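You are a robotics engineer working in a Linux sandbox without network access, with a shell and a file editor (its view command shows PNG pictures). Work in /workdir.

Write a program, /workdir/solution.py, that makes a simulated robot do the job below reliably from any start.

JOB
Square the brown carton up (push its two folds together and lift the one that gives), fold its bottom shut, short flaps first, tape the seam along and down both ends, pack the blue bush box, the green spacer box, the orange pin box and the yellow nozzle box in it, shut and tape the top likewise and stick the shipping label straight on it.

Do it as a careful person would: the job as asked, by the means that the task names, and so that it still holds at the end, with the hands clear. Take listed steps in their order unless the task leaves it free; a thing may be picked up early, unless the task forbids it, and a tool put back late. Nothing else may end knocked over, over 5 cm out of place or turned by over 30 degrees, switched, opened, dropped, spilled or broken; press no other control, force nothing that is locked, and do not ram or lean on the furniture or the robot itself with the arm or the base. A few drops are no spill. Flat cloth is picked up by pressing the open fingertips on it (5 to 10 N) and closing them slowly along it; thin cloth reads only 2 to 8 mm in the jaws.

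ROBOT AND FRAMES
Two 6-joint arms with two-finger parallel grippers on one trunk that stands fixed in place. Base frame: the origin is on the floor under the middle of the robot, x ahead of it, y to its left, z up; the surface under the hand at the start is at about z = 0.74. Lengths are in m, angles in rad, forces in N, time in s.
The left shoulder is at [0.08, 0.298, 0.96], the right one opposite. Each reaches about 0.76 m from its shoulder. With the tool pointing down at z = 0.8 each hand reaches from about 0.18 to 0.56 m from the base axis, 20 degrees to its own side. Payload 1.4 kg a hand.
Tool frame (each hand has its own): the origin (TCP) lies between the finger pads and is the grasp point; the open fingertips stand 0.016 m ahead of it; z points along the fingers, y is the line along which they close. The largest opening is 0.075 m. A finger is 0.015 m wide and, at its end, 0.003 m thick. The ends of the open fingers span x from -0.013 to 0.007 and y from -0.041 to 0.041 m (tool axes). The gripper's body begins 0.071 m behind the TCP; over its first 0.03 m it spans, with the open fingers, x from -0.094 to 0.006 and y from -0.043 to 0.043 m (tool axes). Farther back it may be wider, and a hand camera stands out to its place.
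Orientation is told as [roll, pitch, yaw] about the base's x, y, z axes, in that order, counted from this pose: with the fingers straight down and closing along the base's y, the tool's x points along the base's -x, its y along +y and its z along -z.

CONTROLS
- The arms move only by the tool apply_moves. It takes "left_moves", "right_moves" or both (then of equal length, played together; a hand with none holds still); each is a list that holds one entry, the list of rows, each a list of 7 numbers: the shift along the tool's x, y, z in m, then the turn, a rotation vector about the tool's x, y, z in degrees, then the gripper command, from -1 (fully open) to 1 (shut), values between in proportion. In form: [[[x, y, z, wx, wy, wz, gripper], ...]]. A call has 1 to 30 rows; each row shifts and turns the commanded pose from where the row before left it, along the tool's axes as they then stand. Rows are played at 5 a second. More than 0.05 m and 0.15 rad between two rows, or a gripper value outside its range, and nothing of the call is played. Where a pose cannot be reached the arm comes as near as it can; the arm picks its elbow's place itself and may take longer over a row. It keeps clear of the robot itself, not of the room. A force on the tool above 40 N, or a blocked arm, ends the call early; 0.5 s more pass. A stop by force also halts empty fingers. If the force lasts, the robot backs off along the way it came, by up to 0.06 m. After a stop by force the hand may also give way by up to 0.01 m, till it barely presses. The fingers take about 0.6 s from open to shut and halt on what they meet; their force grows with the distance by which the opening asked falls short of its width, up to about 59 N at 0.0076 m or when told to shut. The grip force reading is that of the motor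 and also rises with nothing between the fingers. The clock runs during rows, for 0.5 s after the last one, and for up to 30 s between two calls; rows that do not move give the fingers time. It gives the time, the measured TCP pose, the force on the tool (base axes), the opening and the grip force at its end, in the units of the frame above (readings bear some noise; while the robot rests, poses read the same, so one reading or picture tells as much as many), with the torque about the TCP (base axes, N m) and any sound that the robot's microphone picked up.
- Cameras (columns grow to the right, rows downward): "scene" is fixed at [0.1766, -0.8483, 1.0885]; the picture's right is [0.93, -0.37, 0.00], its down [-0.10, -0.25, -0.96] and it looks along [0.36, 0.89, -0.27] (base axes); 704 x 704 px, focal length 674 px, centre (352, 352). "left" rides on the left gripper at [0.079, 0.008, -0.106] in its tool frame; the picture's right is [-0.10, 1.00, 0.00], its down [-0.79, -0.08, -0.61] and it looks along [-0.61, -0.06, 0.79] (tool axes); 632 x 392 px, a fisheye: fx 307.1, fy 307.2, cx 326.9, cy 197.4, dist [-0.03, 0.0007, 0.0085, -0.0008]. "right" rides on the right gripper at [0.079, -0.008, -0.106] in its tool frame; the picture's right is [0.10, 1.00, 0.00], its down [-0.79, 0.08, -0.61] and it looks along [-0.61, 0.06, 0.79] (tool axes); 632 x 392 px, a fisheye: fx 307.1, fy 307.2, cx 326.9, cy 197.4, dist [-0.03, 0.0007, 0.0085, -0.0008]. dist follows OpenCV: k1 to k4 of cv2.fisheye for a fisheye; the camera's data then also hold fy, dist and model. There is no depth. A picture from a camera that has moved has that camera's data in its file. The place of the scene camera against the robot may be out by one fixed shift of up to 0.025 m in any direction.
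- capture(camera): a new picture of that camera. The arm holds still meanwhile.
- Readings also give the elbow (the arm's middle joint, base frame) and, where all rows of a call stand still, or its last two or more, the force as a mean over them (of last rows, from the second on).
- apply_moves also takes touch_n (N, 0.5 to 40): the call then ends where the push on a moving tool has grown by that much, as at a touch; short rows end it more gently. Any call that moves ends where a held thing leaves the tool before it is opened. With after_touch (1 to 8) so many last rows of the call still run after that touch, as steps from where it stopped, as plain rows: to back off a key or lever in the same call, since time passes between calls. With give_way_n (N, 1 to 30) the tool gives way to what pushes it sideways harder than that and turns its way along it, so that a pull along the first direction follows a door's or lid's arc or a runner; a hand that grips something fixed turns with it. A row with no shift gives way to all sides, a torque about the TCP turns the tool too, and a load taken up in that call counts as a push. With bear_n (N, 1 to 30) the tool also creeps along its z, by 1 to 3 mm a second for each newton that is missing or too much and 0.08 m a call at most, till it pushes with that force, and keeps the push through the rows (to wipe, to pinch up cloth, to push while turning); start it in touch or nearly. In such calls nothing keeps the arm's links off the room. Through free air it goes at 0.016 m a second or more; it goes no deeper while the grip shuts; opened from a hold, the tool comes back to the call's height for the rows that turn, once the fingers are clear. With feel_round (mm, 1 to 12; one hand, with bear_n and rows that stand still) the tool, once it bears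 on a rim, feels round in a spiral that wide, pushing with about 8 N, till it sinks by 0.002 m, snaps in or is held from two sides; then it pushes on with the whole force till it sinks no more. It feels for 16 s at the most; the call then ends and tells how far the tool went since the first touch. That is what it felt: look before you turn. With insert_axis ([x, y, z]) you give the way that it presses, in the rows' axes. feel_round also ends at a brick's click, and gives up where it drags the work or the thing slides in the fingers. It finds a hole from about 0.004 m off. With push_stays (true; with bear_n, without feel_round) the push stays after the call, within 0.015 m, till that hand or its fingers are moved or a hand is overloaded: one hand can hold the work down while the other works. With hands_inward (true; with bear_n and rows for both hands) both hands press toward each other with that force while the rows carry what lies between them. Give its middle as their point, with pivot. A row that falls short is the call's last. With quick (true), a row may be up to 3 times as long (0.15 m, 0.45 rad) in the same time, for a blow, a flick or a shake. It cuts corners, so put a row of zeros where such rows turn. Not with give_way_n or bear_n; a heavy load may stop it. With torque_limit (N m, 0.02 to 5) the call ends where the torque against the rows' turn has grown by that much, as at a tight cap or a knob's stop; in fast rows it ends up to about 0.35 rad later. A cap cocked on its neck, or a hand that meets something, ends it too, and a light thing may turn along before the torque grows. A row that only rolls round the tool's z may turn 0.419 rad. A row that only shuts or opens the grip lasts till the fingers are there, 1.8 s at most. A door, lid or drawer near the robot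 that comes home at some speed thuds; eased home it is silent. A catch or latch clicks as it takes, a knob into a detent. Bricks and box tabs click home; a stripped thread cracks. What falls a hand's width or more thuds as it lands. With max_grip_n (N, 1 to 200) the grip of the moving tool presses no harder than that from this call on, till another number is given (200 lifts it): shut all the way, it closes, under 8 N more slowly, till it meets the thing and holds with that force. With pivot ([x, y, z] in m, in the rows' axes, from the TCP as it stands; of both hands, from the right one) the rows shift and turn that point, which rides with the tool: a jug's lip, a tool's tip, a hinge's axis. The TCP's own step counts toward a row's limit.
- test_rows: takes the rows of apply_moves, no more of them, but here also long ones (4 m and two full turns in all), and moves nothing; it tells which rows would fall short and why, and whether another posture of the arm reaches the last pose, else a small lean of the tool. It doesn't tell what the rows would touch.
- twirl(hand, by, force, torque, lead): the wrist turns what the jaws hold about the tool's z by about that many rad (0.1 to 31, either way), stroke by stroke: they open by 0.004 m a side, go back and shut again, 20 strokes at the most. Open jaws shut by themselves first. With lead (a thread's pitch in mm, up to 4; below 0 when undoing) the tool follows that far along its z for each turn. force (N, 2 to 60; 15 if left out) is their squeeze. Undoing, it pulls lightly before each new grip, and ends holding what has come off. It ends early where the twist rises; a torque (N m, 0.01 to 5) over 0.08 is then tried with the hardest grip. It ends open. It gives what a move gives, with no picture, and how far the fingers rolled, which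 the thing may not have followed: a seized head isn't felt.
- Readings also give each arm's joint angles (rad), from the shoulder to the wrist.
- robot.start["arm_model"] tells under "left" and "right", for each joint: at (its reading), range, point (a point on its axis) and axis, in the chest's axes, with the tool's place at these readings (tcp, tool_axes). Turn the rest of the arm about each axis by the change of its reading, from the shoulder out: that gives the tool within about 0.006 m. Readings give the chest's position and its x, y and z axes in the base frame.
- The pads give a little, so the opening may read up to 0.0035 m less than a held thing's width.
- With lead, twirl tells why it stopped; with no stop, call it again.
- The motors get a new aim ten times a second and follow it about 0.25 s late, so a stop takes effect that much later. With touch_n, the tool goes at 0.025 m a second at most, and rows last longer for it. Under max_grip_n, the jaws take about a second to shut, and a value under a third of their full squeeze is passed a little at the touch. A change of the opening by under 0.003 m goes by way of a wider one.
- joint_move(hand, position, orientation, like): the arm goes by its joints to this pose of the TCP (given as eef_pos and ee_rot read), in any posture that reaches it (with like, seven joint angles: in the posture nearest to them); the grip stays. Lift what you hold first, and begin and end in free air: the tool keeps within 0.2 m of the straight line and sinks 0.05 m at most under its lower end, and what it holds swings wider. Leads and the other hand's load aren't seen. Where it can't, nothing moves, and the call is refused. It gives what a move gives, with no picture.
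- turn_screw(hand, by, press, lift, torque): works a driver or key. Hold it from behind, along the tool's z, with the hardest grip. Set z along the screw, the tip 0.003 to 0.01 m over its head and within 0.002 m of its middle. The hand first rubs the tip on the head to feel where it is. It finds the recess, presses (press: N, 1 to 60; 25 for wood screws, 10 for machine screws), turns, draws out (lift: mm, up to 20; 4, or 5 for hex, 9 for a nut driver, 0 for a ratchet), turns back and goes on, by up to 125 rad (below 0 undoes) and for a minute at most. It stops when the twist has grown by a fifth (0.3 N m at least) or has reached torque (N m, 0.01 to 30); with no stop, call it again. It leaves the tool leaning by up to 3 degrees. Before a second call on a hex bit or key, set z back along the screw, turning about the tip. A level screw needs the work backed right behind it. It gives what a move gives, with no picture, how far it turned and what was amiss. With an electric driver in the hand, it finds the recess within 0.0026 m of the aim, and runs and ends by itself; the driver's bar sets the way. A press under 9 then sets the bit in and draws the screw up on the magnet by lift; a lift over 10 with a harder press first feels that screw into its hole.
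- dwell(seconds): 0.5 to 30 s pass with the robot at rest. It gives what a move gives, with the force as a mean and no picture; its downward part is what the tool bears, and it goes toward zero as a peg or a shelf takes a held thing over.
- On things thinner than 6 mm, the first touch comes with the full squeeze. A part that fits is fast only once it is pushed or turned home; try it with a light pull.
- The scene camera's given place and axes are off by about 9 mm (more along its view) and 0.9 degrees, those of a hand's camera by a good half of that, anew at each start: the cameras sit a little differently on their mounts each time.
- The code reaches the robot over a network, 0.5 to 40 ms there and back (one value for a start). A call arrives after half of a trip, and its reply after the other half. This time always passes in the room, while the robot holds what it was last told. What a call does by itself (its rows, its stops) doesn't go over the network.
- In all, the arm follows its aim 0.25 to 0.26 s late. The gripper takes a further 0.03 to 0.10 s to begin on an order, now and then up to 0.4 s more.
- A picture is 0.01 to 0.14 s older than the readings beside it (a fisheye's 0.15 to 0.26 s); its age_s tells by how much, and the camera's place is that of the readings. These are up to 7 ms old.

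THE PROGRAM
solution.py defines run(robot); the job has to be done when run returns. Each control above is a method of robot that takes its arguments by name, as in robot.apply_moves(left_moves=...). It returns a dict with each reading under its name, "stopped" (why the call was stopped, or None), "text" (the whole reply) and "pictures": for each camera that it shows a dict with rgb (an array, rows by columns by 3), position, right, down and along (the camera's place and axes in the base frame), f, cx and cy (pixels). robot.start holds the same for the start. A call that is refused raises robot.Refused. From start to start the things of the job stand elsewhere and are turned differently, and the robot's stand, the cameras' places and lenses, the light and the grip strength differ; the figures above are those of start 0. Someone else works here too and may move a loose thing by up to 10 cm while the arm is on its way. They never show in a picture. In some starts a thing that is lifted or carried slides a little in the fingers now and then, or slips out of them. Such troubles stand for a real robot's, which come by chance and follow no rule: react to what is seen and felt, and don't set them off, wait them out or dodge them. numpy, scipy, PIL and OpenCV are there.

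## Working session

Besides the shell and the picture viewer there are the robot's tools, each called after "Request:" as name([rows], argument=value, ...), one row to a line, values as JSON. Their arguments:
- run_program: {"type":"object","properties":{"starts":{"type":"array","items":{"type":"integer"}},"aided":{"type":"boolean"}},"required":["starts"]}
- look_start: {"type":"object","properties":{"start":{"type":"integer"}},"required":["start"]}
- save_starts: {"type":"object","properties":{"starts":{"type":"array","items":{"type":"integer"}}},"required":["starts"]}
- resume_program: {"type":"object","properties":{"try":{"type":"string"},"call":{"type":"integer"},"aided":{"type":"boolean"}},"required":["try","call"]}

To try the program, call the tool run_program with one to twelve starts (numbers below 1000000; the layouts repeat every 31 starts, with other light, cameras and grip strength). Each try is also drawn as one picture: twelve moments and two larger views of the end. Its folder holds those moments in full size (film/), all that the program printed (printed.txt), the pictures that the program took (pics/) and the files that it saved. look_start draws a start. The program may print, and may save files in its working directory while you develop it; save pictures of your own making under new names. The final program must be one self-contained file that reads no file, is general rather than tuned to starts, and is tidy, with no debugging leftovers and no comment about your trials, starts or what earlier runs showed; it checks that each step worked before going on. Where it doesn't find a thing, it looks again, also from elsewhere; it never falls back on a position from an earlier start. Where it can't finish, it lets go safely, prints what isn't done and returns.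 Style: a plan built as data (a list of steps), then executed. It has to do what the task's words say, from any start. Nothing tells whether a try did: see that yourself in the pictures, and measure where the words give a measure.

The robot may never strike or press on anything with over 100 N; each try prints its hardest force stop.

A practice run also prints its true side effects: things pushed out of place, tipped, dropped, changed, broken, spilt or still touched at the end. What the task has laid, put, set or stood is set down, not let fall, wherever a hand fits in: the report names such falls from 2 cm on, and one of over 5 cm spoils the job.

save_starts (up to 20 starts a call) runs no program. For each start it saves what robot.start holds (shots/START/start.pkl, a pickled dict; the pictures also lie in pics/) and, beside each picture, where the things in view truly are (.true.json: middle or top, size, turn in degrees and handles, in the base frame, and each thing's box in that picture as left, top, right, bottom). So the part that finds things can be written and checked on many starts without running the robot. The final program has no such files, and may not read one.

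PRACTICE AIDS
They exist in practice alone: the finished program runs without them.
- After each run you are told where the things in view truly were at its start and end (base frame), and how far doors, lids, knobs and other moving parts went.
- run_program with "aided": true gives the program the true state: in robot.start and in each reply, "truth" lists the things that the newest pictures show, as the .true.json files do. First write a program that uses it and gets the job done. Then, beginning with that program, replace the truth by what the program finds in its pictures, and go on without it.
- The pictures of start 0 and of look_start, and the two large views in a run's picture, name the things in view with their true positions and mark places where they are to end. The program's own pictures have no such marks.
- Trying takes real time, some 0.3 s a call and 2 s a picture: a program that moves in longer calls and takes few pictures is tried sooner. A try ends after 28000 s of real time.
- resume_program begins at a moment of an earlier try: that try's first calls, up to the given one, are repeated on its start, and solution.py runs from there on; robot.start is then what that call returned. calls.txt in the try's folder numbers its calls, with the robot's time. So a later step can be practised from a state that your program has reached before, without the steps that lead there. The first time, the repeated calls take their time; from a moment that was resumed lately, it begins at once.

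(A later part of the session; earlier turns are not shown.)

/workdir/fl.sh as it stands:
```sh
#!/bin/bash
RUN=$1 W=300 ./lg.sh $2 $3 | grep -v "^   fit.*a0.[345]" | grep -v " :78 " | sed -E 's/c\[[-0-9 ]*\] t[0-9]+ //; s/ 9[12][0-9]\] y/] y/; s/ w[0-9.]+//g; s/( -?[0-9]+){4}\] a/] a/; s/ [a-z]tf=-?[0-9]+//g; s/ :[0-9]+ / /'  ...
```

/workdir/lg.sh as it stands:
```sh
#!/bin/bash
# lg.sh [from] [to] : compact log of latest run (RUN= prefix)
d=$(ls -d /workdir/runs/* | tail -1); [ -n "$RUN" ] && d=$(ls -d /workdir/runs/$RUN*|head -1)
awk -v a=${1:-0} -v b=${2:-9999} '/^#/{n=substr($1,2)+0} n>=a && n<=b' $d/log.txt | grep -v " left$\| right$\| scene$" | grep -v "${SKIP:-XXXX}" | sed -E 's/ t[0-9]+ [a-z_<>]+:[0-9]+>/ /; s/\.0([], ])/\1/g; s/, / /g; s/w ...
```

Request:
run_program(starts=[37,55,36,13,17,19,21,29], aided=true)

```text
start 37: the program ran to its end; ended at 794 s after 512 calls; force stops 0; side effects: none; picture: runs/092_start37/film.png
truly, at the start (base frame, m): brown carton middle [0.362, -0.198, 0.742], turned -80.0 degrees; blue bush box middle [0.356, -0.008, 0.759], turned 14.0 degrees; brown carton inside top [0.319, -0.206, 0.828], turned -80.0 degrees; green spacer box middle [0.387, 0.125, 0.757], turned 90.0 degrees; orange pin box middle [0.429, -0.006, 0.755], turned 5.0 degrees; yellow nozzle box middle [0.496, 0.128, 0.758], turned -3.0 degrees; shipping label middle [0.613, -0.021, 0.815], turned -63.0 degrees; brown carton front bottom flap middle [0.27, -0.214, 0.742], turned to 0.0 degrees (shut 90.0, open 0.0); brown carton left bottom flap middle [0.268, -0.179, 0.749], turned to 0.0 degrees (shut 90.0, open 0.0); brown carton left wall middle [0.356, -0.163, 0.749], turned to 2.0 degrees (shut 90.0, open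 0.0); brown carton back bottom flap middle [0.3, -0.382, 0.752], turned to 0.0 degrees (shut 90.0, open 0.0); brown carton back wall middle [0.392, -0.365, 0.752], turned to 178.0 degrees (shut 90.0, open 0.0); brown carton left top flap middle [0.445, -0.147, 0.749], turned to 0.0 degrees (shut 90.0, open 0.0); brown carton front top flap middle [0.455, -0.181, 0.742], turned to 0.0 degrees (shut 90.0, open 0.0); brown carton right bottom flap middle [0.31, -0.415, 0.745], turned to -0.0 degrees (shut 90.0, open 0.0); brown carton right wall middle [0.399, -0.4, 0.745], turned to 2.0 degrees (shut 90.0, open 0.0)
truly, at the end (base frame, m): brown carton middle [0.367, -0.215, 0.792], turned 154.0 degrees; blue bush box middle [0.44, -0.194, 0.766], turned 67.0 degrees; brown carton inside top [0.404, -0.137, 0.748], turned 154.0 degrees; green spacer box middle [0.47, -0.131, 0.764], turned 64.0 degrees; orange pin box middle [0.435, -0.194, 0.8], turned 66.0 degrees; yellow nozzle box middle [0.474, -0.136, 0.799], turned -116.0 degrees; shipping label middle [0.613, -0.021, 0.815], turned -63.0 degrees; brown carton back top flap middle [0.441, -0.057, 0.886], turned to -1.4 degrees (shut 90.0, open 0.0); brown carton right top flap middle [0.295, -0.084, 0.882], turned to 1.2 degrees (shut 90.0, open 0.0); brown carton back wall middle [0.441, -0.058, 0.792], turned to 90.5 degrees (shut 90.0, open 0.0); brown carton front top flap middle [0.367, -0.216, 0.886], turned to -0.9 degrees (shut 90.0, open 0.0); brown carton left top flap middle [0.514, -0.189, 0.882], turned to 0.0 degrees (shut 90.0, open 0.0); brown carton right wall middle [0.294, -0.084, 0.792], turned to 89.5 degrees (shut 90.0, open 0.0); brown carton back bottom flap middle [0.422, -0.097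, 0.742], turned to 90.0 degrees (shut 90.0, open 0.0); brown carton right bottom flap middle [0.333, -0.102, 0.745], turned to 89.7 degrees (shut 90.0, open 0.0); brown carton left wall middle [0.514, -0.189, 0.792], turned to 89.5 degrees (shut 90.0, open 0.0)
truly, parts that move: brown carton front bottom flap turns from 90 (shut) to 0 (open) degrees: 0 at the start, -2.2 to 90.3 on the way, 90 at the end; brown carton left bottom flap turns from 90 (shut) to 0 (open) degrees: 0 at the start, 0 to 162 on the way, 89.7 at the end; brown carton left wall turns from 90 (shut) to 0 (open) degrees: 2 at the start, 2 to 135 on the way, 89.5 at the end; brown carton back bottom flap turns from 90 (shut) to 0 (open) degrees: 0 at the start, -2.4 to 90.3 on the way, 90 at the end; brown carton back wall turns from 90 (shut) to 0 (open) degrees: 178 at the start, 45 to 178 on the way, 90.5 at the end; brown carton left top flap turns from 90 (shut) to 0 (open) degrees: 0 at the start, 0 to 0 on the way, 0 at the end; brown carton front top flap turns from 90 (shut) to 0 (open) degrees: 0 at the start, -1 to 5.2 on the way, -0.9 at the end; brown carton right bottom flap turns from 90 (shut) to 0 (open) degrees: -0 at the start, -0 to 100.2 on the way, 89.7 at the end
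0#21 1#62 2#91 3#111 4#132 5#225 6#310 7#349 8#360 9#377 10#394 11#411 12#428   NOTE #444 t722 <genexpr>:194>fold_far_flap:111 left hand out of reach, approached as far as the arm can: row 2 (row 2: the arm would meet the robot's body; short by 0.012 m and 
FAILED 13 #512 the carton cannot be brought to its place

start 55: the program ran to its end; ended at 384 s after 251 calls; force stops 0; side effects: pk carton back bottom is still touched; pk carton front bottom is still touched; picture: runs/092_start55/film.png
truly, at the start (base frame, m): brown carton middle [0.501, -0.229, 0.742], turned -68.0 degrees; blue bush box middle [0.439, 0.017, 0.759], turned 77.0 degrees; brown carton inside top [0.46, -0.245, 0.828], turned -68.0 degrees; green spacer box middle [0.442, 0.179, 0.757], turned 103.0 degrees; orange pin box middle [0.72, -0.058, 0.755], turned -64.0 degrees; yellow nozzle box middle [0.561, -0.009, 0.758], turned -81.0 degrees; shipping label middle [0.744, 0.086, 0.815], turned -119.0 degrees; brown carton left bottom flap middle [0.405, -0.229, 0.749], turned to 0.0 degrees (shut 90.0, open 0.0); brown carton front bottom flap middle [0.414, -0.263, 0.742], turned to 0.0 degrees (shut 90.0, open 0.0); brown carton left wall middle [0.488, -0.196, 0.749], turned to 2.0 degrees (shut 90.0, open 0.0); brown carton back bottom flap middle [0.477, -0.421, 0.752], turned to 0.0 degrees (shut 90.0, open 0.0); brown carton left top flap middle [0.572, -0.163, 0.749], turned to 0.0 degrees (shut 90.0, open 0.0); brown carton front top flap middle [0.588, -0.194, 0.742], turned to 0.0 degrees (shut 90.0, open 0.0); brown carton back wall middle [0.564, -0.386, 0.752], turned to 178.0 degrees (shut 90.0, open 0.0); brown carton right bottom flap middle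 [0.494, -0.452, 0.745], turned to -0.0 degrees (shut 90.0, open 0.0); brown carton right wall middle [0.577, -0.419, 0.745], turned to 2.0 degrees (shut 90.0, open 0.0)
truly, at the end (base frame, m): brown carton middle [0.447, -0.171, 0.876], turned -28.0 degrees; orange pin box middle [0.483, 0.115, 0.755], turned -89.0 degrees; shipping label middle [0.744, 0.086, 0.815], turned -119.0 degrees; brown carton left bottom flap middle [0.417, -0.056, 0.918], turned to 96.2 degrees (shut 90.0, open 0.0); brown carton left wall middle [0.379, -0.036, 0.876], turned to 90.7 degrees (shut 90.0, open 0.0); brown carton back bottom flap middle [0.506, -0.055, 0.928], turned to 88.9 degrees (shut 90.0, open 0.0); brown carton front bottom flap middle [0.467, -0.133, 0.927], turned to 90.3 degrees (shut 90.0, open 0.0); red tape gun middle [0.69, -0.627, 0.769], turned 6.0 degrees; brown carton back wall middle [0.527, -0.017, 0.876], turned to 89.3 degrees (shut 90.0, open 0.0); brown carton left top flap middle [0.379, -0.036, 0.786], turned to 0.0 degrees (shut 90.0, open 0.0); large parcel tape roll middle [0.69, -0.8, 0.764], turned -90.0 degrees; brown carton back top flap middle [0.526, -0.017, 0.783], turned to 0.7 degrees (shut 90.0, open 0.0); small parcel tape roll middle [0.5, -0.81, 0.764], turned -90.0 degrees; brown carton front top flap middle [0.449, -0.167, 0.782], turned to 5.8 degrees (shut 90.0, open 0.0); brown carton right wall middle [0.594, -0.151, 0.876], turned to 90.7 degrees (shut 90.0, open 0.0); brown carton right top flap middle [0.594, -0.151, 0.786], turned to -0.0 degrees (shut 90.0, open 0.0)
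truly, parts that move: brown carton left bottom flap turns from 90 (shut) to 0 (open) degrees: 0 at the start, 0 to 160.5 on the way, 96.2 at the end; brown carton front bottom flap turns from 90 (shut) to 0 (open) degrees: 0 at the start, -1.6 to 90.3 on the way, 90.3 at the end; brown carton left wall turns from 90 (shut) to 0 (open) degrees: 2 at the start, 2 to 135 on the way, 90.7 at the end; brown carton back bottom flap turns from 90 (shut) to 0 (open) degrees: 0 at the start, -0.4 to 90.3 on the way, 88.9 at the end; brown carton left top flap turns from 90 (shut) to 0 (open) degrees: 0 at the start, 0 to 0 on the way, 0 at the end; brown carton front top flap turns from 90 (shut) to 0 (open) degrees: 0 at the start, -0.6 to 8.3 on the way, 5.8 at the end; brown carton back wall turns from 90 (shut) to 0 (open) degrees: 178 at the start, 45 to 178 on the way, 89.3 at the end; brown carton right bottom flap turns from 90 (shut) to 0 (open) degrees: -0 at the start, -0.1 to 97.4 on the way, 90 at the end
0#27   NOTE #34 t59 set_box:77>travel:78 stopped in row 9 (left hand): the held thing left the tool; the commanded pose is now the measured one
1#80 2#118 3#137 4#148 5#241 FAILED 6 #251 the tape gun cannot be taken

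start 36: the program ran to its end; ended at 878 s after 514 calls; force stops 0; side effects: none; picture: runs/092_start36/film.png
truly, at the start (base frame, m): brown carton middle [0.5, -0.195, 0.742], turned -90.0 degrees; blue bush box middle [0.452, -0.017, 0.759], turned -3.0 degrees; brown carton inside top [0.455, -0.195, 0.828], turned -90.0 degrees; green spacer box middle [0.413, 0.096, 0.757], turned 31.0 degrees; orange pin box middle [0.572, 0.027, 0.755], turned 97.0 degrees; yellow nozzle box middle [0.515, 0.095, 0.758], turned -87.0 degrees; shipping label middle [0.67, 0.055, 0.815], turned -90.0 degrees; brown carton front bottom flap middle [0.406, -0.195, 0.742], turned to 0.0 degrees (shut 90.0, open 0.0); brown carton left bottom flap middle [0.41, -0.16, 0.749], turned to 0.0 degrees (shut 90.0, open 0.0); brown carton back bottom flap middle [0.406, -0.365, 0.752], turned to 0.0 degrees (shut 90.0, open 0.0); brown carton left wall middle [0.5, -0.16, 0.749], turned to 2.0 degrees (shut 90.0, open 0.0); brown carton right bottom flap middle [0.41, -0.4, 0.745], turned to -0.0 degrees (shut 90.0, open 0.0); brown carton back wall middle [0.5, -0.365, 0.752], turned to 178.0 degrees (shut 90.0, open 0.0); brown carton right wall middle [0.5, -0.4, 0.745], turned to 2.0 degrees (shut 90.0, open 0.0); brown carton left top flap middle [0.59, -0.16, 0.749], turned to 0.0 degrees (shut 90.0, open 0.0); brown carton front top flap middle [0.594, -0.195, 0.742], turned to 0.0 degrees (shut 90.0, open 0.0)
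truly, at the end (base frame, m): brown carton middle [0.376, -0.191, 0.792], turned 152.0 degrees; shipping label middle [0.67, 0.055, 0.815], turned -90.0 degrees; brown carton back top flap middle [0.452, -0.035, 0.886], turned to -0.6 degrees (shut 90.0, open 0.0); brown carton front top flap middle [0.376, -0.191, 0.886], turned to -0.3 degrees (shut 90.0, open 0.0); brown carton back wall middle [0.452, -0.035, 0.792], turned to 91.7 degrees (shut 90.0, open 0.0); brown carton right top flap middle [0.307, -0.057, 0.882], turned to 1.2 degrees (shut 90.0, open 0.0); brown carton left top flap middle [0.522, -0.169, 0.882], turned to 0.0 degrees (shut 90.0, open 0.0); brown carton right wall middle [0.306, -0.057, 0.792], turned to 88.3 degrees (shut 90.0, open 0.0); notes bin middle [0.57, 0.265, 0.802], turned -90.0 degrees; brown carton front bottom flap middle [0.396, -0.153, 0.742], turned to 90.1 degrees (shut 90.0, open 0.0); brown carton left wall middle [0.522, -0.169, 0.792], turned to 88.3 degrees (shut 90.0, open 0.0); label feeder middle [0.696, 0.055, 0.777], turned -90.0 degrees; red tape gun middle [0.505, -0.577, 0.769], turned 30.0 degrees
truly, parts that move: brown carton front bottom flap turns from 90 (shut) to 0 (open) degrees: 0 at the start, -1.7 to 90.3 on the way, 90.1 at the end; brown carton left bottom flap turns from 90 (shut) to 0 (open) degrees: 0 at the start, -0.6 to 162.2 on the way, 89.8 at the end; brown carton back bottom flap turns from 90 (shut) to 0 (open) degrees: 0 at the start, -0.1 to 90.3 on the way, 90 at the end; brown carton left wall turns from 90 (shut) to 0 (open) degrees: 2 at the start, 2 to 135 on the way, 88.3 at the end; brown carton right bottom flap turns from 90 (shut) to 0 (open) degrees: -0 at the start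, -0 to 101.9 on the way, 89.8 at the end; brown carton back wall turns from 90 (shut) to 0 (open) degrees: 178 at the start, 45 to 178 on the way, 91.7 at the end; brown carton right wall turns from 90 (shut) to 0 (open) degrees: 2 at the start, 2 to 135 on the way, 88.3 at the end; brown carton left top flap turns from 90 (shut) to 0 (open) degrees: 0 at the start, 0 to 0 on the way, 0 at the end
0#21 1#42 2#71 3#90 4#101 5#194 6#279 7#316 8#327 9#344 10#361 11#378 12#395   NOTE #401 t658 <genexpr>:194>fold_far_flap:111 left hand out of reach, approached as far as the arm can: row 2 (row 2: the arm would meet the robot's body; short by 0.006 m and 
  NOTE #416 t689 <genexpr>:194>fold_far_flap:111 left hand out of reach, approached as far as the arm can: row 2 (row 2: the arm would meet the robot's body; short by 0.006 m and 
  NOTE #431 t716 <genexpr>:194>fold_far_flap:111 left hand out of reach, approached as far as the arm can: row 2 (row 2: the arm would meet the robot's body; short by 0.006 m and 
  NOTE #446 t747 <genexpr>:194>fold_far_flap:111 left hand out of reach, approached as far as the arm can: row 2 (row 2: the arm would meet the robot's body; short by 0.005 m and 
  NOTE #461 t774 <genexpr>:194>fold_far_flap:111 left hand out of reach, approached as far as the arm can: row 2 (row 2: the arm would meet the robot's body; short by 0.006 m and 
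  NOTE #476 t801 <genexpr>:194>fold_far_flap:111 left hand out of reach, approached as far as the arm can: row 2 (row 2: the arm would meet the robot's body; short by 0.005 m and 
  NOTE #491 t833 <genexpr>:194>fold_far_flap:111 left hand out of reach, approached as far as the arm can: row 2 (row 2: the arm would meet the robot's body; short by 0.005 m and 
  NOTE #506 t865 <genexpr>:194>fold_far_flap:111 left hand out of reach, approached as far as the arm can: row 2 (row 2: the arm would meet the robot's body; short by 0.006 m and 
FAILED 13 #514 the flaps do not fold

start 13: the program ran to its end; ended at 907 s after 511 calls; force stops 0; side effects: none; picture: runs/092_start13/film.png
truly, at the start (base frame, m): brown carton middle [0.36, -0.191, 0.742], turned -68.0 degrees; blue bush box middle [0.354, 0.023, 0.759], turned 170.0 degrees; brown carton inside top [0.319, -0.208, 0.828], turned -68.0 degrees; green spacer box middle [0.275, 0.168, 0.757], turned -145.0 degrees; orange pin box middle [0.631, -0.095, 0.755], turned 76.0 degrees; yellow nozzle box middle [0.376, 0.14, 0.758], turned 77.0 degrees; shipping label middle [0.504, 0.081, 0.815], turned -73.0 degrees; brown carton front bottom flap middle [0.273, -0.227, 0.742], turned to 0.0 degrees (shut 90.0, open 0.0); brown carton left bottom flap middle [0.264, -0.193, 0.749], turned to 0.0 degrees (shut 90.0, open 0.0); brown carton left wall middle [0.347, -0.159, 0.749], turned to 2.0 degrees (shut 90.0, open 0.0); brown carton back bottom flap middle [0.338, -0.384, 0.752], turned to 0.0 degrees (shut 90.0, open 0.0); brown carton back wall middle [0.425, -0.348, 0.752], turned to 178.0 degrees (shut 90.0, open 0.0); brown carton right bottom flap middle [0.355, -0.415,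 0.745], turned to -0.0 degrees (shut 90.0, open 0.0); brown carton right wall middle [0.438, -0.381, 0.745], turned to 2.0 degrees (shut 90.0, open 0.0); brown carton front top flap middle [0.447, -0.156, 0.742], turned to 0.0 degrees (shut 90.0, open 0.0); brown carton left top flap middle [0.43, -0.125, 0.749], turned to 0.0 degrees (shut 90.0, open 0.0)
truly, at the end (base frame, m): brown carton middle [0.363, -0.206, 0.792], turned 152.0 degrees; orange pin box middle [0.436, -0.186, 0.8], turned 61.0 degrees; yellow nozzle box middle [0.474, -0.132, 0.799], turned 61.0 degrees; shipping label middle [0.504, 0.081, 0.815], turned -73.0 degrees; brown carton right top flap middle [0.294, -0.072, 0.882], turned to 0.8 degrees (shut 90.0, open 0.0); brown carton back top flap middle [0.44, -0.051, 0.886], turned to 0.6 degrees (shut 90.0, open 0.0); brown carton back wall middle [0.44, -0.051, 0.792], turned to 91.5 degrees (shut 90.0, open 0.0); label feeder middle [0.529, 0.088, 0.777], turned -73.0 degrees; brown carton front top flap middle [0.363, -0.206, 0.886], turned to 0.1 degrees (shut 90.0, open 0.0); brown carton right wall middle [0.294, -0.071, 0.792], turned to 88.5 degrees (shut 90.0, open 0.0); notes bin middle [0.47, 0.267, 0.802], turned -91.0 degrees; brown carton left top flap middle [0.51, -0.186, 0.882], turned to -1.0 degrees (shut 90.0, open 0.0); brown carton front bottom flap middle [0.383, -0.168, 0.742], turned to 90.1 degrees (shut 90.0, open 0.0); brown carton left wall middle [0.509, -0.186, 0.792], turned to 88.5 degrees (shut 90.0, open 0.0); brown carton left bottom flap middle [0.47, -0.166, 0.745], turned to 89.8 degrees (shut 90.0, open 0.0); samples bin middle [0.81, 0.16, 0.802], turned 0.0 degrees
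truly, parts that move: brown carton front bottom flap turns from 90 (shut) to 0 (open) degrees: 0 at the start, -2.3 to 90.3 on the way, 90.1 at the end; brown carton left bottom flap turns from 90 (shut) to 0 (open) degrees: 0 at the start, -1 to 157.5 on the way, 89.8 at the end; brown carton left wall turns from 90 (shut) to 0 (open) degrees: 2 at the start, 2 to 135 on the way, 88.5 at the end; brown carton back bottom flap turns from 90 (shut) to 0 (open) degrees: 0 at the start, -2.4 to 90.3 on the way, 90 at the end; brown carton back wall turns from 90 (shut) to 0 (open) degrees: 178 at the start, 45 to 178 on the way, 91.5 at the end; brown carton right bottom flap turns from 90 (shut) to 0 (open) degrees: -0 at the start, -0 to 101.5 on the way, 89.8 at the end; brown carton right wall turns from 90 (shut) to 0 (open) degrees: 2 at the start, 2 to 135 on the way, 88.5 at the end; brown carton front top flap turns from 90 (shut) to 0 (open) degrees: 0 at the start, -1.9 to 6.7 on the way, 0.1 at the end
0#21 1#42 2#71 3#91 4#102 5#195 6#280 7#319 8#330 9#347 10#364 11#382 12#399   NOTE #405 t681 <genexpr>:194>fold_far_flap:111 left hand out of reach, approached as far as the arm can: row 2 (row 2: the arm would meet the robot's body; short by 0.005 m and 
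  NOTE #419 t713 <genexpr>:194>fold_far_flap:111 left hand out of reach, approached as far as the arm can: row 2 (row 2: the arm would meet the robot's body; short by 0.004 m and 
  NOTE #433 t745 <genexpr>:194>fold_far_flap:111 left hand out of reach, approached as far as the arm can: row 3 (row 3: the arm would meet the robot's body; short by 0.012 m and 
  NOTE #447 t776 <genexpr>:194>fold_far_flap:111 left hand out of reach, approached as far as the arm can: row 2 (row 2: the arm would meet the robot's body; short by 0.004 m and 
  NOTE #461 t802 <genexpr>:194>fold_far_flap:111 left hand out of reach, approached as far as the arm can: row 3 (row 3: the arm would meet the robot's body; short by 0.01 m and 0
  NOTE #475 t833 <genexpr>:194>fold_far_flap:111 left hand out of reach, approached as far as the arm can: row 2 (row 2: the arm would meet the robot's body; short by 0.004 m and 
  NOTE #489 t859 <genexpr>:194>fold_far_flap:111 left hand out of reach, approached as far as the arm can: row 2 (row 2: the arm would meet the robot's body; short by 0.004 m and 
  NOTE #503 t890 <genexpr>:194>fold_far_flap:111 left hand out of reach, approached as far as the arm can: row 3 (row 3: the arm would meet the robot's body; short by 0.011 m and 
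FAILED 13 #511 the flaps do not fold

start 17: the program ran to its end; ended at 345 s after 205 calls; force stops 0; side effects: none; picture: runs/092_start17/film.png
truly, at the start (base frame, m): brown carton middle [0.448, -0.19, 0.742], turned -62.0 degrees; blue bush box middle [0.32, 0.007, 0.759], turned -47.0 degrees; brown carton inside top [0.409, -0.211, 0.828], turned -62.0 degrees; green spacer box middle [0.341, 0.112, 0.757], turned -100.0 degrees; orange pin box middle [0.432, 0.05, 0.755], turned -172.0 degrees; yellow nozzle box middle [0.633, -0.106, 0.758], turned 93.0 degrees; shipping label middle [0.55, 0.047, 0.815], turned -77.0 degrees; brown carton left bottom flap middle [0.352, -0.202, 0.749], turned to 0.0 degrees (shut 90.0, open 0.0); brown carton front bottom flap middle [0.365, -0.235, 0.742], turned to 0.0 degrees (shut 90.0, open 0.0); notes bin middle [0.47, 0.265, 0.802], turned -90.0 degrees; brown carton left wall middle [0.431, -0.159, 0.749], turned to 2.0 degrees (shut 90.0, open 0.0); brown carton back bottom flap middle [0.446, -0.384, 0.752], turned to 0.0 degrees (shut 90.0, open 0.0); brown carton right bottom flap middle [0.466, -0.414, 0.745], turned to -0.0 degrees (shut 90.0, open 0.0); brown carton back wall middle [0.528, -0.34, 0.752], turned to 178.0 degrees (shut 90.0, open 0.0); brown carton left top flap middle [0.511, -0.117, 0.749], turned to 0.0 degrees (shut 90.0, open 0.0); brown carton right wall middle [0.545, -0.371, 0.745], turned to 2.0 degrees (shut 90.0, open 0.0)
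truly, at the end (base frame, m): brown carton middle [0.386, -0.193, 0.742], turned -110.0 degrees; blue bush box middle [0.267, 0.331, 0.759], turned -151.0 degrees; brown carton inside top [0.344, -0.178, 0.828], turned -110.0 degrees; green spacer box middle [0.341, 0.112, 0.757], turned -100.0 degrees; orange pin box middle [0.259, 0.23, 0.755], turned -151.0 degrees; yellow nozzle box middle [0.438, 0.104, 0.758], turned 58.0 degrees; shipping label middle [0.55, 0.047, 0.815], turned -77.0 degrees; brown carton left wall middle [0.398, -0.16, 0.749], turned to 2.1 degrees (shut 90.0, open 0.0); brown carton right wall middle [0.317, -0.386, 0.745], turned to 2.1 degrees (shut 90.0, open 0.0); brown carton left bottom flap middle [0.314, -0.129, 0.749], turned to -0.9 degrees (shut 90.0, open 0.0); brown carton left top flap middle [0.483, -0.19, 0.749], turned to 0.1 degrees (shut 90.0, open 0.0); brown carton right top flap middle [0.402, -0.416, 0.745], turned to -0.0 degrees (shut 90.0, open 0.0); brown carton back wall middle [0.329, -0.353, 0.752], turned to 177.9 degrees (shut 90.0, open 0.0); brown carton front bottom flap middle [0.298, -0.161, 0.742], turned to 0.9 degrees (shut 90.0, open 0.0); brown carton front top flap middle [0.475, -0.224, 0.742], turned to 0.1 degrees (shut 90.0, open 0.0); brown carton right bottom flap middle [0.233, -0.356, 0.745], turned to 0.7 degrees (shut 90.0, open 0.0)
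truly, parts that move: brown carton left bottom flap turns from 90 (shut) to 0 (open) degrees: 0 at the start, -1.1 to 0 on the way, -0.9 at the end; brown carton front bottom flap turns from 90 (shut) to 0 (open) degrees: 0 at the start, 0 to 1.1 on the way, 0.9 at the end; brown carton left wall turns from 90 (shut) to 0 (open) degrees: 2 at the start, 2 to 18.1 on the way, 2.1 at the end; brown carton back bottom flap turns from 90 (shut) to 0 (open) degrees: 0 at the start, 0 to 0.4 on the way, 0.3 at the end; brown carton right bottom flap turns from 90 (shut) to 0 (open) degrees: -0 at the start, -0 to 0.7 on the way, 0.7 at the end; brown carton back wall turns from 90 (shut) to 0 (open) degrees: 178 at the start, 162 to 178 on the way, 177.9 at the end; brown carton left top flap turns from 90 (shut) to 0 (open) degrees: 0 at the start, 0 to 0.3 on the way, 0.1 at the end; brown carton right wall turns from 90 (shut) to 0 (open) degrees: 2 at the start, 2 to 18 on the way, 2.1 at the end
0#21 1#53 FAILED 2 #205 the carton does not open

start 19: the program ran to its end; ended at 144 s after 88 calls; force stops 0; side effects: none; picture: runs/092_start19/film.png
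truly, at the start (base frame, m): brown carton middle [0.495, -0.23, 0.742], turned -94.0 degrees; blue bush box middle [0.328, -0.015, 0.759], turned -53.0 degrees; brown carton inside top [0.451, -0.226, 0.828], turned -94.0 degrees; green spacer box middle [0.382, 0.097, 0.757], turned -25.0 degrees; orange pin box middle [0.449, -0.015, 0.755], turned 79.0 degrees; yellow nozzle box middle [0.517, 0.093, 0.758], turned 22.0 degrees; shipping label middle [0.606, 0.015, 0.815], turned -97.0 degrees; brown carton front bottom flap middle [0.402, -0.223, 0.742], turned to 0.0 degrees (shut 90.0, open 0.0); brown carton left bottom flap middle [0.408, -0.188, 0.749], turned to 0.0 degrees (shut 90.0, open 0.0); brown carton back bottom flap middle [0.389, -0.392, 0.752], turned to 0.0 degrees (shut 90.0, open 0.0); brown carton right bottom flap middle [0.39, -0.428, 0.745], turned to -0.0 degrees (shut 90.0, open 0.0); brown carton left wall middle [0.498, -0.195, 0.749], turned to 2.0 degrees (shut 90.0, open 0.0); brown carton back wall middle [0.483, -0.399, 0.752], turned to 178.0 degrees (shut 90.0, open 0.0); brown carton right wall middle [0.48, -0.434, 0.745], turned to 2.0 degrees (shut 90.0, open 0.0); notes bin middle [0.52, 0.265, 0.802], turned -90.0 degrees; brown carton left top flap middle [0.587, -0.201, 0.749], turned to 0.0 degrees (shut 90.0, open 0.0)
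truly, at the end (base frame, m): blue bush box middle [0.315, 0.329, 0.759], turned -149.0 degrees; brown carton inside top [0.465, -0.147, 0.831], turned -122.0 degrees; green spacer box middle [0.382, 0.097, 0.757], turned -25.0 degrees; orange pin box middle [0.32, 0.231, 0.755], turned 61.0 degrees; yellow nozzle box middle [0.517, 0.093, 0.758], turned 22.0 degrees; shipping label middle [0.606, 0.015, 0.815], turned -97.0 degrees; brown carton back wall middle [0.415, -0.314, 0.751], turned to 178.0 degrees (shut 90.0, open 0.0); brown carton right wall middle [0.396, -0.344, 0.743], turned to 2.0 degrees (shut 90.0, open 0.0); brown carton back bottom flap middle [0.335, -0.265, 0.751], turned to 0.0 degrees (shut 90.0, open 0.0); brown carton right bottom flap middle [0.32, -0.296, 0.743], turned to 0.2 degrees (shut 90.0, open 0.0); brown carton front bottom flap middle [0.424, -0.12, 0.744], turned to -0.0 degrees (shut 90.0, open 0.0); brown carton left bottom flap middle [0.446, -0.092, 0.751], turned to 0.4 degrees (shut 90.0, open 0.0); brown carton right top flap middle [0.473, -0.391, 0.743], turned to 0.0 degrees (shut 90.0, open 0.0); brown carton back top flap middle [0.495, -0.363, 0.751], turned to 0.0 degrees (shut 90.0, open 0.0); brown carton left wall middle [0.523, -0.14, 0.751], turned to 2.0 degrees (shut 90.0, open 0.0); brown carton front top flap middle [0.584, -0.219, 0.745], turned to 0.8 degrees (shut 90.0, open 0.0)
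truly, parts that move: brown carton front bottom flap turns from 90 (shut) to 0 (open) degrees: 0 at the start, 0 to 0 on the way, -0 at the end; brown carton left bottom flap turns from 90 (shut) to 0 (open) degrees: 0 at the start, 0 to 0.4 on the way, 0.4 at the end; brown carton back bottom flap turns from 90 (shut) to 0 (open) degrees: 0 at the start, 0 to 0 on the way, 0 at the end; brown carton right bottom flap turns from 90 (shut) to 0 (open) degrees: -0 at the start, -0 to 0.2 on the way, 0.2 at the end; brown carton left wall turns from 90 (shut) to 0 (open) degrees: 2 at the start, 2 to 2 on the way, 2 at the end; brown carton back wall turns from 90 (shut) to 0 (open) degrees: 178 at the start, 178 to 178 on the way, 178 at the end; brown carton right wall turns from 90 (shut) to 0 (open) degrees: 2 at the start, 2 to 2 on the way, 2 at the end; brown carton left top flap turns from 90 (shut) to 0 (open) degrees: 0 at the start, -0.5 to 0 on the way, -0.5 at the end
0#21 1#43 FAILED 2 #88 the flat carton does not slide to its place

start 21: the program ran to its end; ended at 949 s after 549 calls; force stops 0; side effects: none; picture: runs/092_start21/film.png
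truly, at the start (base frame, m): brown carton middle [0.4, -0.145, 0.742], turned -90.0 degrees; blue bush box middle [0.305, 0.043, 0.759], turned -76.0 degrees; brown carton inside top [0.355, -0.145, 0.828], turned -90.0 degrees; green spacer box middle [0.255, 0.235, 0.757], turned -19.0 degrees; orange pin box middle [0.463, 0.059, 0.755], turned 89.0 degrees; yellow nozzle box middle [0.406, 0.18, 0.758], turned -146.0 degrees; shipping label middle [0.57, 0.105, 0.815], turned -90.0 degrees; brown carton front bottom flap middle [0.306, -0.145, 0.742], turned to 0.0 degrees (shut 90.0, open 0.0); brown carton left bottom flap middle [0.31, -0.11, 0.749], turned to 0.0 degrees (shut 90.0, open 0.0); brown carton left wall middle [0.4, -0.11, 0.749], turned to 2.0 degrees (shut 90.0, open 0.0); brown carton back bottom flap middle [0.306, -0.315, 0.752], turned to 0.0 degrees (shut 90.0, open 0.0); brown carton back wall middle [0.4, -0.315, 0.752], turned to 178.0 degrees (shut 90.0, open 0.0); brown carton right bottom flap middle [0.31, -0.35, 0.745], turned to -0.0 degrees (shut 90.0, open 0.0); brown carton right wall middle [0.4, -0.35, 0.745], turned to 2.0 degrees (shut 90.0, open 0.0); brown carton front top flap middle [0.494, -0.145, 0.742], turned to 0.0 degrees (shut 90.0, open 0.0); brown carton left top flap middle [0.49, -0.11, 0.749], turned to 0.0 degrees (shut 90.0, open 0.0)
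truly, at the end (base frame, m): brown carton middle [0.36, -0.195, 0.792], turned 150.0 degrees; shipping label middle [0.57, 0.105, 0.815], turned -90.0 degrees; brown carton back top flap middle [0.453, -0.047, 0.886], turned to -1.4 degrees (shut 90.0, open 0.0); brown carton front top flap middle [0.36, -0.195, 0.886], turned to 0.5 degrees (shut 90.0, open 0.0); brown carton back wall middle [0.453, -0.048, 0.792], turned to 88.2 degrees (shut 90.0, open 0.0); brown carton right top flap middle [0.302, -0.061, 0.882], turned to 1.2 degrees (shut 90.0, open 0.0); label feeder middle [0.596, 0.105, 0.777], turned -90.0 degrees; brown carton left top flap middle [0.512, -0.183, 0.882], turned to 0.0 degrees (shut 90.0, open 0.0); brown carton right wall middle [0.301, -0.06, 0.792], turned to 91.8 degrees (shut 90.0, open 0.0); notes bin middle [0.471, 0.318, 0.802], turned -91.0 degrees; brown carton left wall middle [0.512, -0.183, 0.792], turned to 91.8 degrees (shut 90.0, open 0.0); red tape gun middle [0.413, -0.533, 0.769], turned 31.0 degrees; samples bin middle [0.81, 0.21, 0.802], turned 0.0 degrees
truly, parts that move: brown carton front bottom flap turns from 90 (shut) to 0 (open) degrees: 0 at the start, -2.6 to 90.3 on the way, 90 at the end; brown carton left bottom flap turns from 90 (shut) to 0 (open) degrees: 0 at the start, -0.9 to 162.2 on the way, 89.7 at the end; brown carton left wall turns from 90 (shut) to 0 (open) degrees: 2 at the start, 2 to 135 on the way, 91.8 at the end; brown carton back bottom flap turns from 90 (shut) to 0 (open) degrees: 0 at the start, -1.3 to 90.3 on the way, 90 at the end; brown carton back wall turns from 90 (shut) to 0 (open) degrees: 178 at the start, 45 to 178 on the way, 88.2 at the end; brown carton right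 bottom flap turns from 90 (shut) to 0 (open) degrees: -0 at the start, -0 to 106.3 on the way, 89.8 at the end; brown carton right wall turns from 90 (shut) to 0 (open) degrees: 2 at the start, 2 to 135 on the way, 91.8 at the end; brown carton front top flap turns from 90 (shut) to 0 (open) degrees: 0 at the start, -1.8 to 7.1 on the way, 0.5 at the end
0#24 1#36 2#65 3#84 4#105 5#198 6#283 7#322 8#333   NOTE #340 t564 pack:38>travel:78 stopped in row 13 (left hand): the held thing left the tool; the commanded pose is now the measured one
  NOTE #355 t596 pack:38>travel:78 stopped in row 8 (left hand): the held thing left the tool; the commanded pose is now the measured one
9#379 10#396 11#413 12#430   NOTE #436 t730 <genexpr>:194>fold_far_flap:111 left hand out of reach, approached as far as the arm can: row 2 (row 2: the arm would meet the robot's body; short by 0.004 m and 
  NOTE #451 t762 <genexpr>:194>fold_far_flap:111 left hand out of reach, approached as far as the arm can: row 3 (row 3: the arm would meet the robot's body; short by 0.015 m and 
  NOTE #466 t788 <genexpr>:194>fold_far_flap:111 left hand out of reach, approached as far as the arm can: row 2 (row 2: the arm would meet the robot's body; short by 0.004 m and 
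  NOTE #481 t820 <genexpr>:194>fold_far_flap:111 left hand out of reach, approached as far as the arm can: row 3 (row 3: the arm would meet the robot's body; short by 0.014 m and 
  NOTE #496 t846 <genexpr>:194>fold_far_flap:111 left hand out of reach, approached as far as the arm can: row 3 (row 3: the arm would meet the robot's body; short by 0.015 m and 
  NOTE #511 t878 <genexpr>:194>fold_far_flap:111 left hand out of reach, approached as far as the arm can: row 2 (row 2: the arm would meet the robot's body; short by 0.004 m and 
  NOTE #526 t904 <genexpr>:194>fold_far_flap:111 left hand out of reach, approached as far as the arm can: row 2 (row 2: the arm would meet the robot's body; short by 0.004 m and 
  NOTE #541 t936 <genexpr>:194>fold_far_flap:111 left hand out of reach, approached as far as the arm can: row 2 (row 2: the arm would meet the robot's body; short by 0.004 m and 
FAILED 13 #549 the flaps do not fold

start 29: the program ran to its end; ended at 915 s after 528 calls; force stops 0; side effects: none; picture: runs/092_start29/film.png
truly, at the start (base frame, m): brown carton middle [0.441, -0.219, 0.742], turned -89.0 degrees; blue bush box middle [0.378, -0.01, 0.759], turned 111.0 degrees; brown carton inside top [0.396, -0.22, 0.828], turned -89.0 degrees; green spacer box middle [0.389, 0.14, 0.757], turned -17.0 degrees; orange pin box middle [0.729, -0.054, 0.755], turned -53.0 degrees; yellow nozzle box middle [0.511, 0.016, 0.758], turned -34.0 degrees; shipping label middle [0.648, 0.107, 0.815], turned -101.0 degrees; brown carton left bottom flap middle [0.35, -0.186, 0.749], turned to 0.0 degrees (shut 90.0, open 0.0); brown carton front bottom flap middle [0.347, -0.221, 0.742], turned to 0.0 degrees (shut 90.0, open 0.0);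 brown carton left wall middle [0.44, -0.184, 0.749], turned to 2.0 degrees (shut 90.0, open 0.0); brown carton back bottom flap middle [0.35, -0.391, 0.752], turned to 0.0 degrees (shut 90.0, open 0.0); brown carton back wall middle [0.444, -0.389, 0.752], turned to 178.0 degrees (shut 90.0, open 0.0); brown carton left top flap middle [0.53, -0.183, 0.749], turned to 0.0 degrees (shut 90.0, open 0.0); brown carton right bottom flap middle [0.355, -0.426, 0.745], turned to -0.0 degrees (shut 90.0, open 0.0); brown carton front top flap middle [0.535, -0.218, 0.742], turned to 0.0 degrees (shut 90.0, open 0.0); brown carton right wall middle [0.445, -0.425, 0.745], turned to 2.0 degrees (shut 90.0, open 0.0)
truly, at the end (base frame, m): brown carton middle [0.371, -0.205, 0.792], turned 153.0 degrees; shipping label middle [0.648, 0.107, 0.815], turned -101.0 degrees; brown carton front top flap middle [0.371, -0.205, 0.886], turned to -0.9 degrees (shut 90.0, open 0.0); brown carton back top flap middle [0.45, -0.05, 0.886], turned to -0.4 degrees (shut 90.0, open 0.0); brown carton back wall middle [0.45, -0.05, 0.792], turned to 89.8 degrees (shut 90.0, open 0.0); brown carton right top flap middle [0.302, -0.073, 0.882], turned to 1.0 degrees (shut 90.0, open 0.0); brown carton left top flap middle [0.52, -0.182, 0.882], turned to 0.0 degrees (shut 90.0, open 0.0); brown carton right wall middle [0.302, -0.073, 0.792], turned to 90.2 degrees (shut 90.0, open 0.0); brown carton front bottom flap middle [0.391, -0.166, 0.742], turned to 90.1 degrees (shut 90.0, open 0.0); notes bin middle [0.57, 0.265, 0.802], turned -90.0 degrees; label feeder middle [0.674, 0.102, 0.777], turned -101.0 degrees; brown carton left wall middle [0.52, -0.182, 0.792], turned to 90.2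 degrees (shut 90.0, open 0.0); red tape gun middle [0.487, -0.573, 0.769], turned 34.0 degrees
truly, parts that move: brown carton left bottom flap turns from 90 (shut) to 0 (open) degrees: 0 at the start, 0 to 164.6 on the way, 89.8 at the end; brown carton front bottom flap turns from 90 (shut) to 0 (open) degrees: 0 at the start, -1.5 to 90.3 on the way, 90.1 at the end; brown carton left wall turns from 90 (shut) to 0 (open) degrees: 2 at the start, 2 to 135 on the way, 90.2 at the end; brown carton back bottom flap turns from 90 (shut) to 0 (open) degrees: 0 at the start, 0 to 90.3 on the way, 90 at the end; brown carton back wall turns from 90 (shut) to 0 (open) degrees: 178 at the start, 45 to 178 on the way, 89.8 at the end; brown carton left top flap turns from 90 (shut) to 0 (open) degrees: 0 at the start, 0 to 0 on the way, 0 at the end; brown carton right bottom flap turns from 90 (shut) to 0 (open) degrees: -0 at the start, -0 to 102.6 on the way, 89.8 at the end; brown carton front top flap turns from 90 (shut) to 0 (open) degrees: 0 at the start, -1.2 to 8.5 on the way, -0.9 at the end
0#21 1#62 2#91 3#110 4#121 5#214 6#299 7#337 8#348 9#365 10#382 11#399 12#416   NOTE #422 t699 <genexpr>:194>fold_far_flap:111 left hand out of reach, approached as far as the arm can: row 2 (row 2: the arm would meet the robot's body; short by 0.011 m and 
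  NOTE #436 t729 <genexpr>:194>fold_far_flap:111 left hand out of reach, approached as far as the arm can: row 2 (row 2: the arm would meet the robot's body; short by 0.007 m and 
  NOTE #450 t760 <genexpr>:194>fold_far_flap:111 left hand out of reach, approached as far as the arm can: row 3 (row 3: the arm would meet the robot's body; short by 0.013 m and 
  NOTE #464 t791 <genexpr>:194>fold_far_flap:111 left hand out of reach, approached as far as the arm can: row 3 (row 3: the arm would meet the robot's body; short by 0.014 m and 
  NOTE #478 t822 <genexpr>:194>fold_far_flap:111 left hand out of reach, approached as far as the arm can: row 2 (row 2: the arm would meet the robot's body; short by 0.006 m and 
  NOTE #492 t847 <genexpr>:194>fold_far_flap:111 left hand out of reach, approached as far as the arm can: row 2 (row 2: the arm would meet the robot's body; short by 0.008 m and 
  NOTE #506 t872 <genexpr>:194>fold_far_flap:111 left hand out of reach, approached as far as the arm can: row 3 (row 3: the arm would meet the robot's body; short by 0.012 m and 
  NOTE #520 t902 <genexpr>:194>fold_far_flap:111 left hand out of reach, approached as far as the arm can: row 2 (row 2: the arm would meet the robot's body; short by 0.006 m and 
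FAILED 13 #528 the flaps do not fold
```

```bash
cd /workdir; S='s/\|([lr]) \[([-0-9 ]*)\]/\1\2/g'; W=120 ./fl.sh 092_start17 53 135 | sed -E "$S" | head -34; echo; W=120 ./fl.sh 092_start19 43 90 | sed -E "$S" | head -22; echo;  RUN=092_start55 W=150 ./lg.sh 241 252
```

```text
#53 t112 in[409 -211 828] y-62 
== 2 square the carton up
   fit card [488 -264] [29 2] a0.88 n349
#59 l359 -186 854 F[4 -6 -1] r298 -412 846 F[0 1 -2] in[348 -212 828] y-107 rw=2
   fit card [367 -304] [-16 2] a0.76 n308
#68 l425 -117 781 F[2 5 5] r326 -439 895 F[-1 -10 1] in[371 -153 856] y-107 rw=7
#69 l423 -118 796 F[1 0 -2] r328 -410 912 F[2 -3 0] in[370 -148 829] y-108 rw=3
#70 l424 -117 812 F[-5 3 1] r334 -384 922 F[1 -1 0] in[370 -147 828] y-108 rw=3
#71 l423 -115 825 F[-5 4 0] r341 -359 926 F[3 -2 -1] in[370 -147 828] y-108 rw=3
#72 l424 -109 834 F[-1 0 -1] r347 -341 927 F[2 -1 0] in[370 -147 828] y-108 rw=3
#73 l427 -102 904 F[-3 1 -2] r337 -386 927 F[-2 2 1] in[370 -147 828] y-108 rw=3
#75 r366 -269 864 F[0 -1 1] in[370 -147 828] y-108 rw=3
#76 r320 -446 983 F[-2 4 -1] in[370 -147 828] y-108 rw=3
   fit card [389 -242] [-18 2] a0.87 n405
#95 l352 -188 855 F[0 1 -1] r295 -411 847 F[1 0 -2] in[338 -205 828] y-106 rw=2
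   fit card [357 -299] [-16 2] a0.88 n304
#104 l413 -114 778 F[2 -2 0] r316 -412 907 F[1 -2 -1] in[352 -172 828] y-108 rw=2
#105 l415 -112 773 F[-5 5 0] r300 -498 773 F[0 1 1] in[352 -173 828] y-109 rw=2
#106 l416 -114 849 F[6 -4 1] r300 -498 843 F[1 -1 -2] in[352 -173 828] y-109 rw=2
   fit card [371 -269] [-18 2] a0.85 n419
#115 l352 -187 856 F[-1 1 -1] r295 -411 846 F[1 0 -1] in[338 -200 828] y-107 rw=2
   fit card [356 -294] [-16 2] a0.85 n318
#124 l416 -108 783 F[-2 7 7] r316 -428 896 F[-1 -10 0] in[360 -155 849] y-108 rw=18
#125 l414 -106 798 F[3 -1 -1] r317 -402 911 F[0 -2 0] in[360 -141 829] y-109 rw=3
#126 l414 -105 812 F[0 0 0] r323 -376 921 F[1 -2 0] in[360 -141 828] y-109 rw=3
#127 l414 -103 824 F[-1 0 0] r331 -350 927 F[2 -2 0] in[360 -141 828] y-109 rw=3
#128 l415 -98 834 F[-2 2 0] r338 -332 926 F[3 -3 1] in[360 -141 828] y-109 rw=3
#129 l422 -75 903 F[-5 3 -2] r330 -364 926 F[0 1 -1] in[360 -141 828] y-109 rw=3
#131 r361 -248 863 F[1 0 1] in[360 -141 828] y-109 rw=3
#132 r314 -423 982 F[-1 2 -1] in[360 -141 828] y-109 rw=3

#43 t88 in[451 -226 828] y-94 rw=2
== 2 square the carton up
   fit card [486 -317] [-5 2] a0.81 n411
#49 l373 -68 834 F[0 0 -2] r371 -323 846 F[-1 0 -1] in[466 -160 833] y-120 rw=2
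   fit card [458 -262] [-31 2] a0.74 n380
#58 l370 -69 836 F[0 0 -2] r373 -317 846 F[-1 0 -2] in[466 -153 833] y-121 rw=2
   fit card [456 -256] [-32 2] a0.75 n384
#67 l370 -71 837 F[0 0 -1] r374 -317 844 F[0 -1 -2] in[466 -151 832] y-121 rw=2
   fit card [455 -252] [-33 2] a0.74 n398
#76 l371 -70 834 F[0 0 -2] r374 -319 845 F[0 0 -1] in[466 -149 832] y-122 rw=2
   fit card [455 -251] [-33 2] a0.74 n386
#85 l369 -71 835 F[2 -2 -2] r372 -318 845 F[-2 0 -1] in[465 -147 831] y-122 rw=2

#241 t374 :3 c[446 -172 876] t90 in[487 -95 921] y-28 bbf=88 ftf=6 lbf=96 rw=91
== 6 tape the bottom
#242 :78 |r [610 -653 867] F[-6 5 1] w50.3 c[446 -171 876] t90 in[487 -95 921] y-28 bbf=89 ftf=6 lbf=96
   fit red [616 -679] [6] a0.54 n88
#244 :78 |r [640 -672 869] F[-7 4 0] w50.3 c[446 -171 876] t90 in[487 -94 921] y-28 bbf=89 ftf=6 lbf=96
   fit red [590 -671] [5] a0.94 n94
#246 :78 |r [617 -666 868] F[-5 4 0] w50.3 c[446 -171 876] t90 in[487 -94 921] y-28 bbf=89 ftf=6 lbf=96
   fit red [592 -674] [6] a0.75 n76
#248 :78 |r [617 -667 866] F[-4 4 0] w50.3 c[446 -171 876] t90 in[487 -94 921] y-28 bbf=89 ftf=6 lbf=96
   fit red [587 -674] [6] a0.85 n75
#250 :78 |r [614 -668 868] F[-6 5 0] w50.3 c[447 -171 876] t90 in[487 -94 921] y-28 bbf=89 ftf=6 lbf=96
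   fit red [589 -673] [6] a0.89 n76
```

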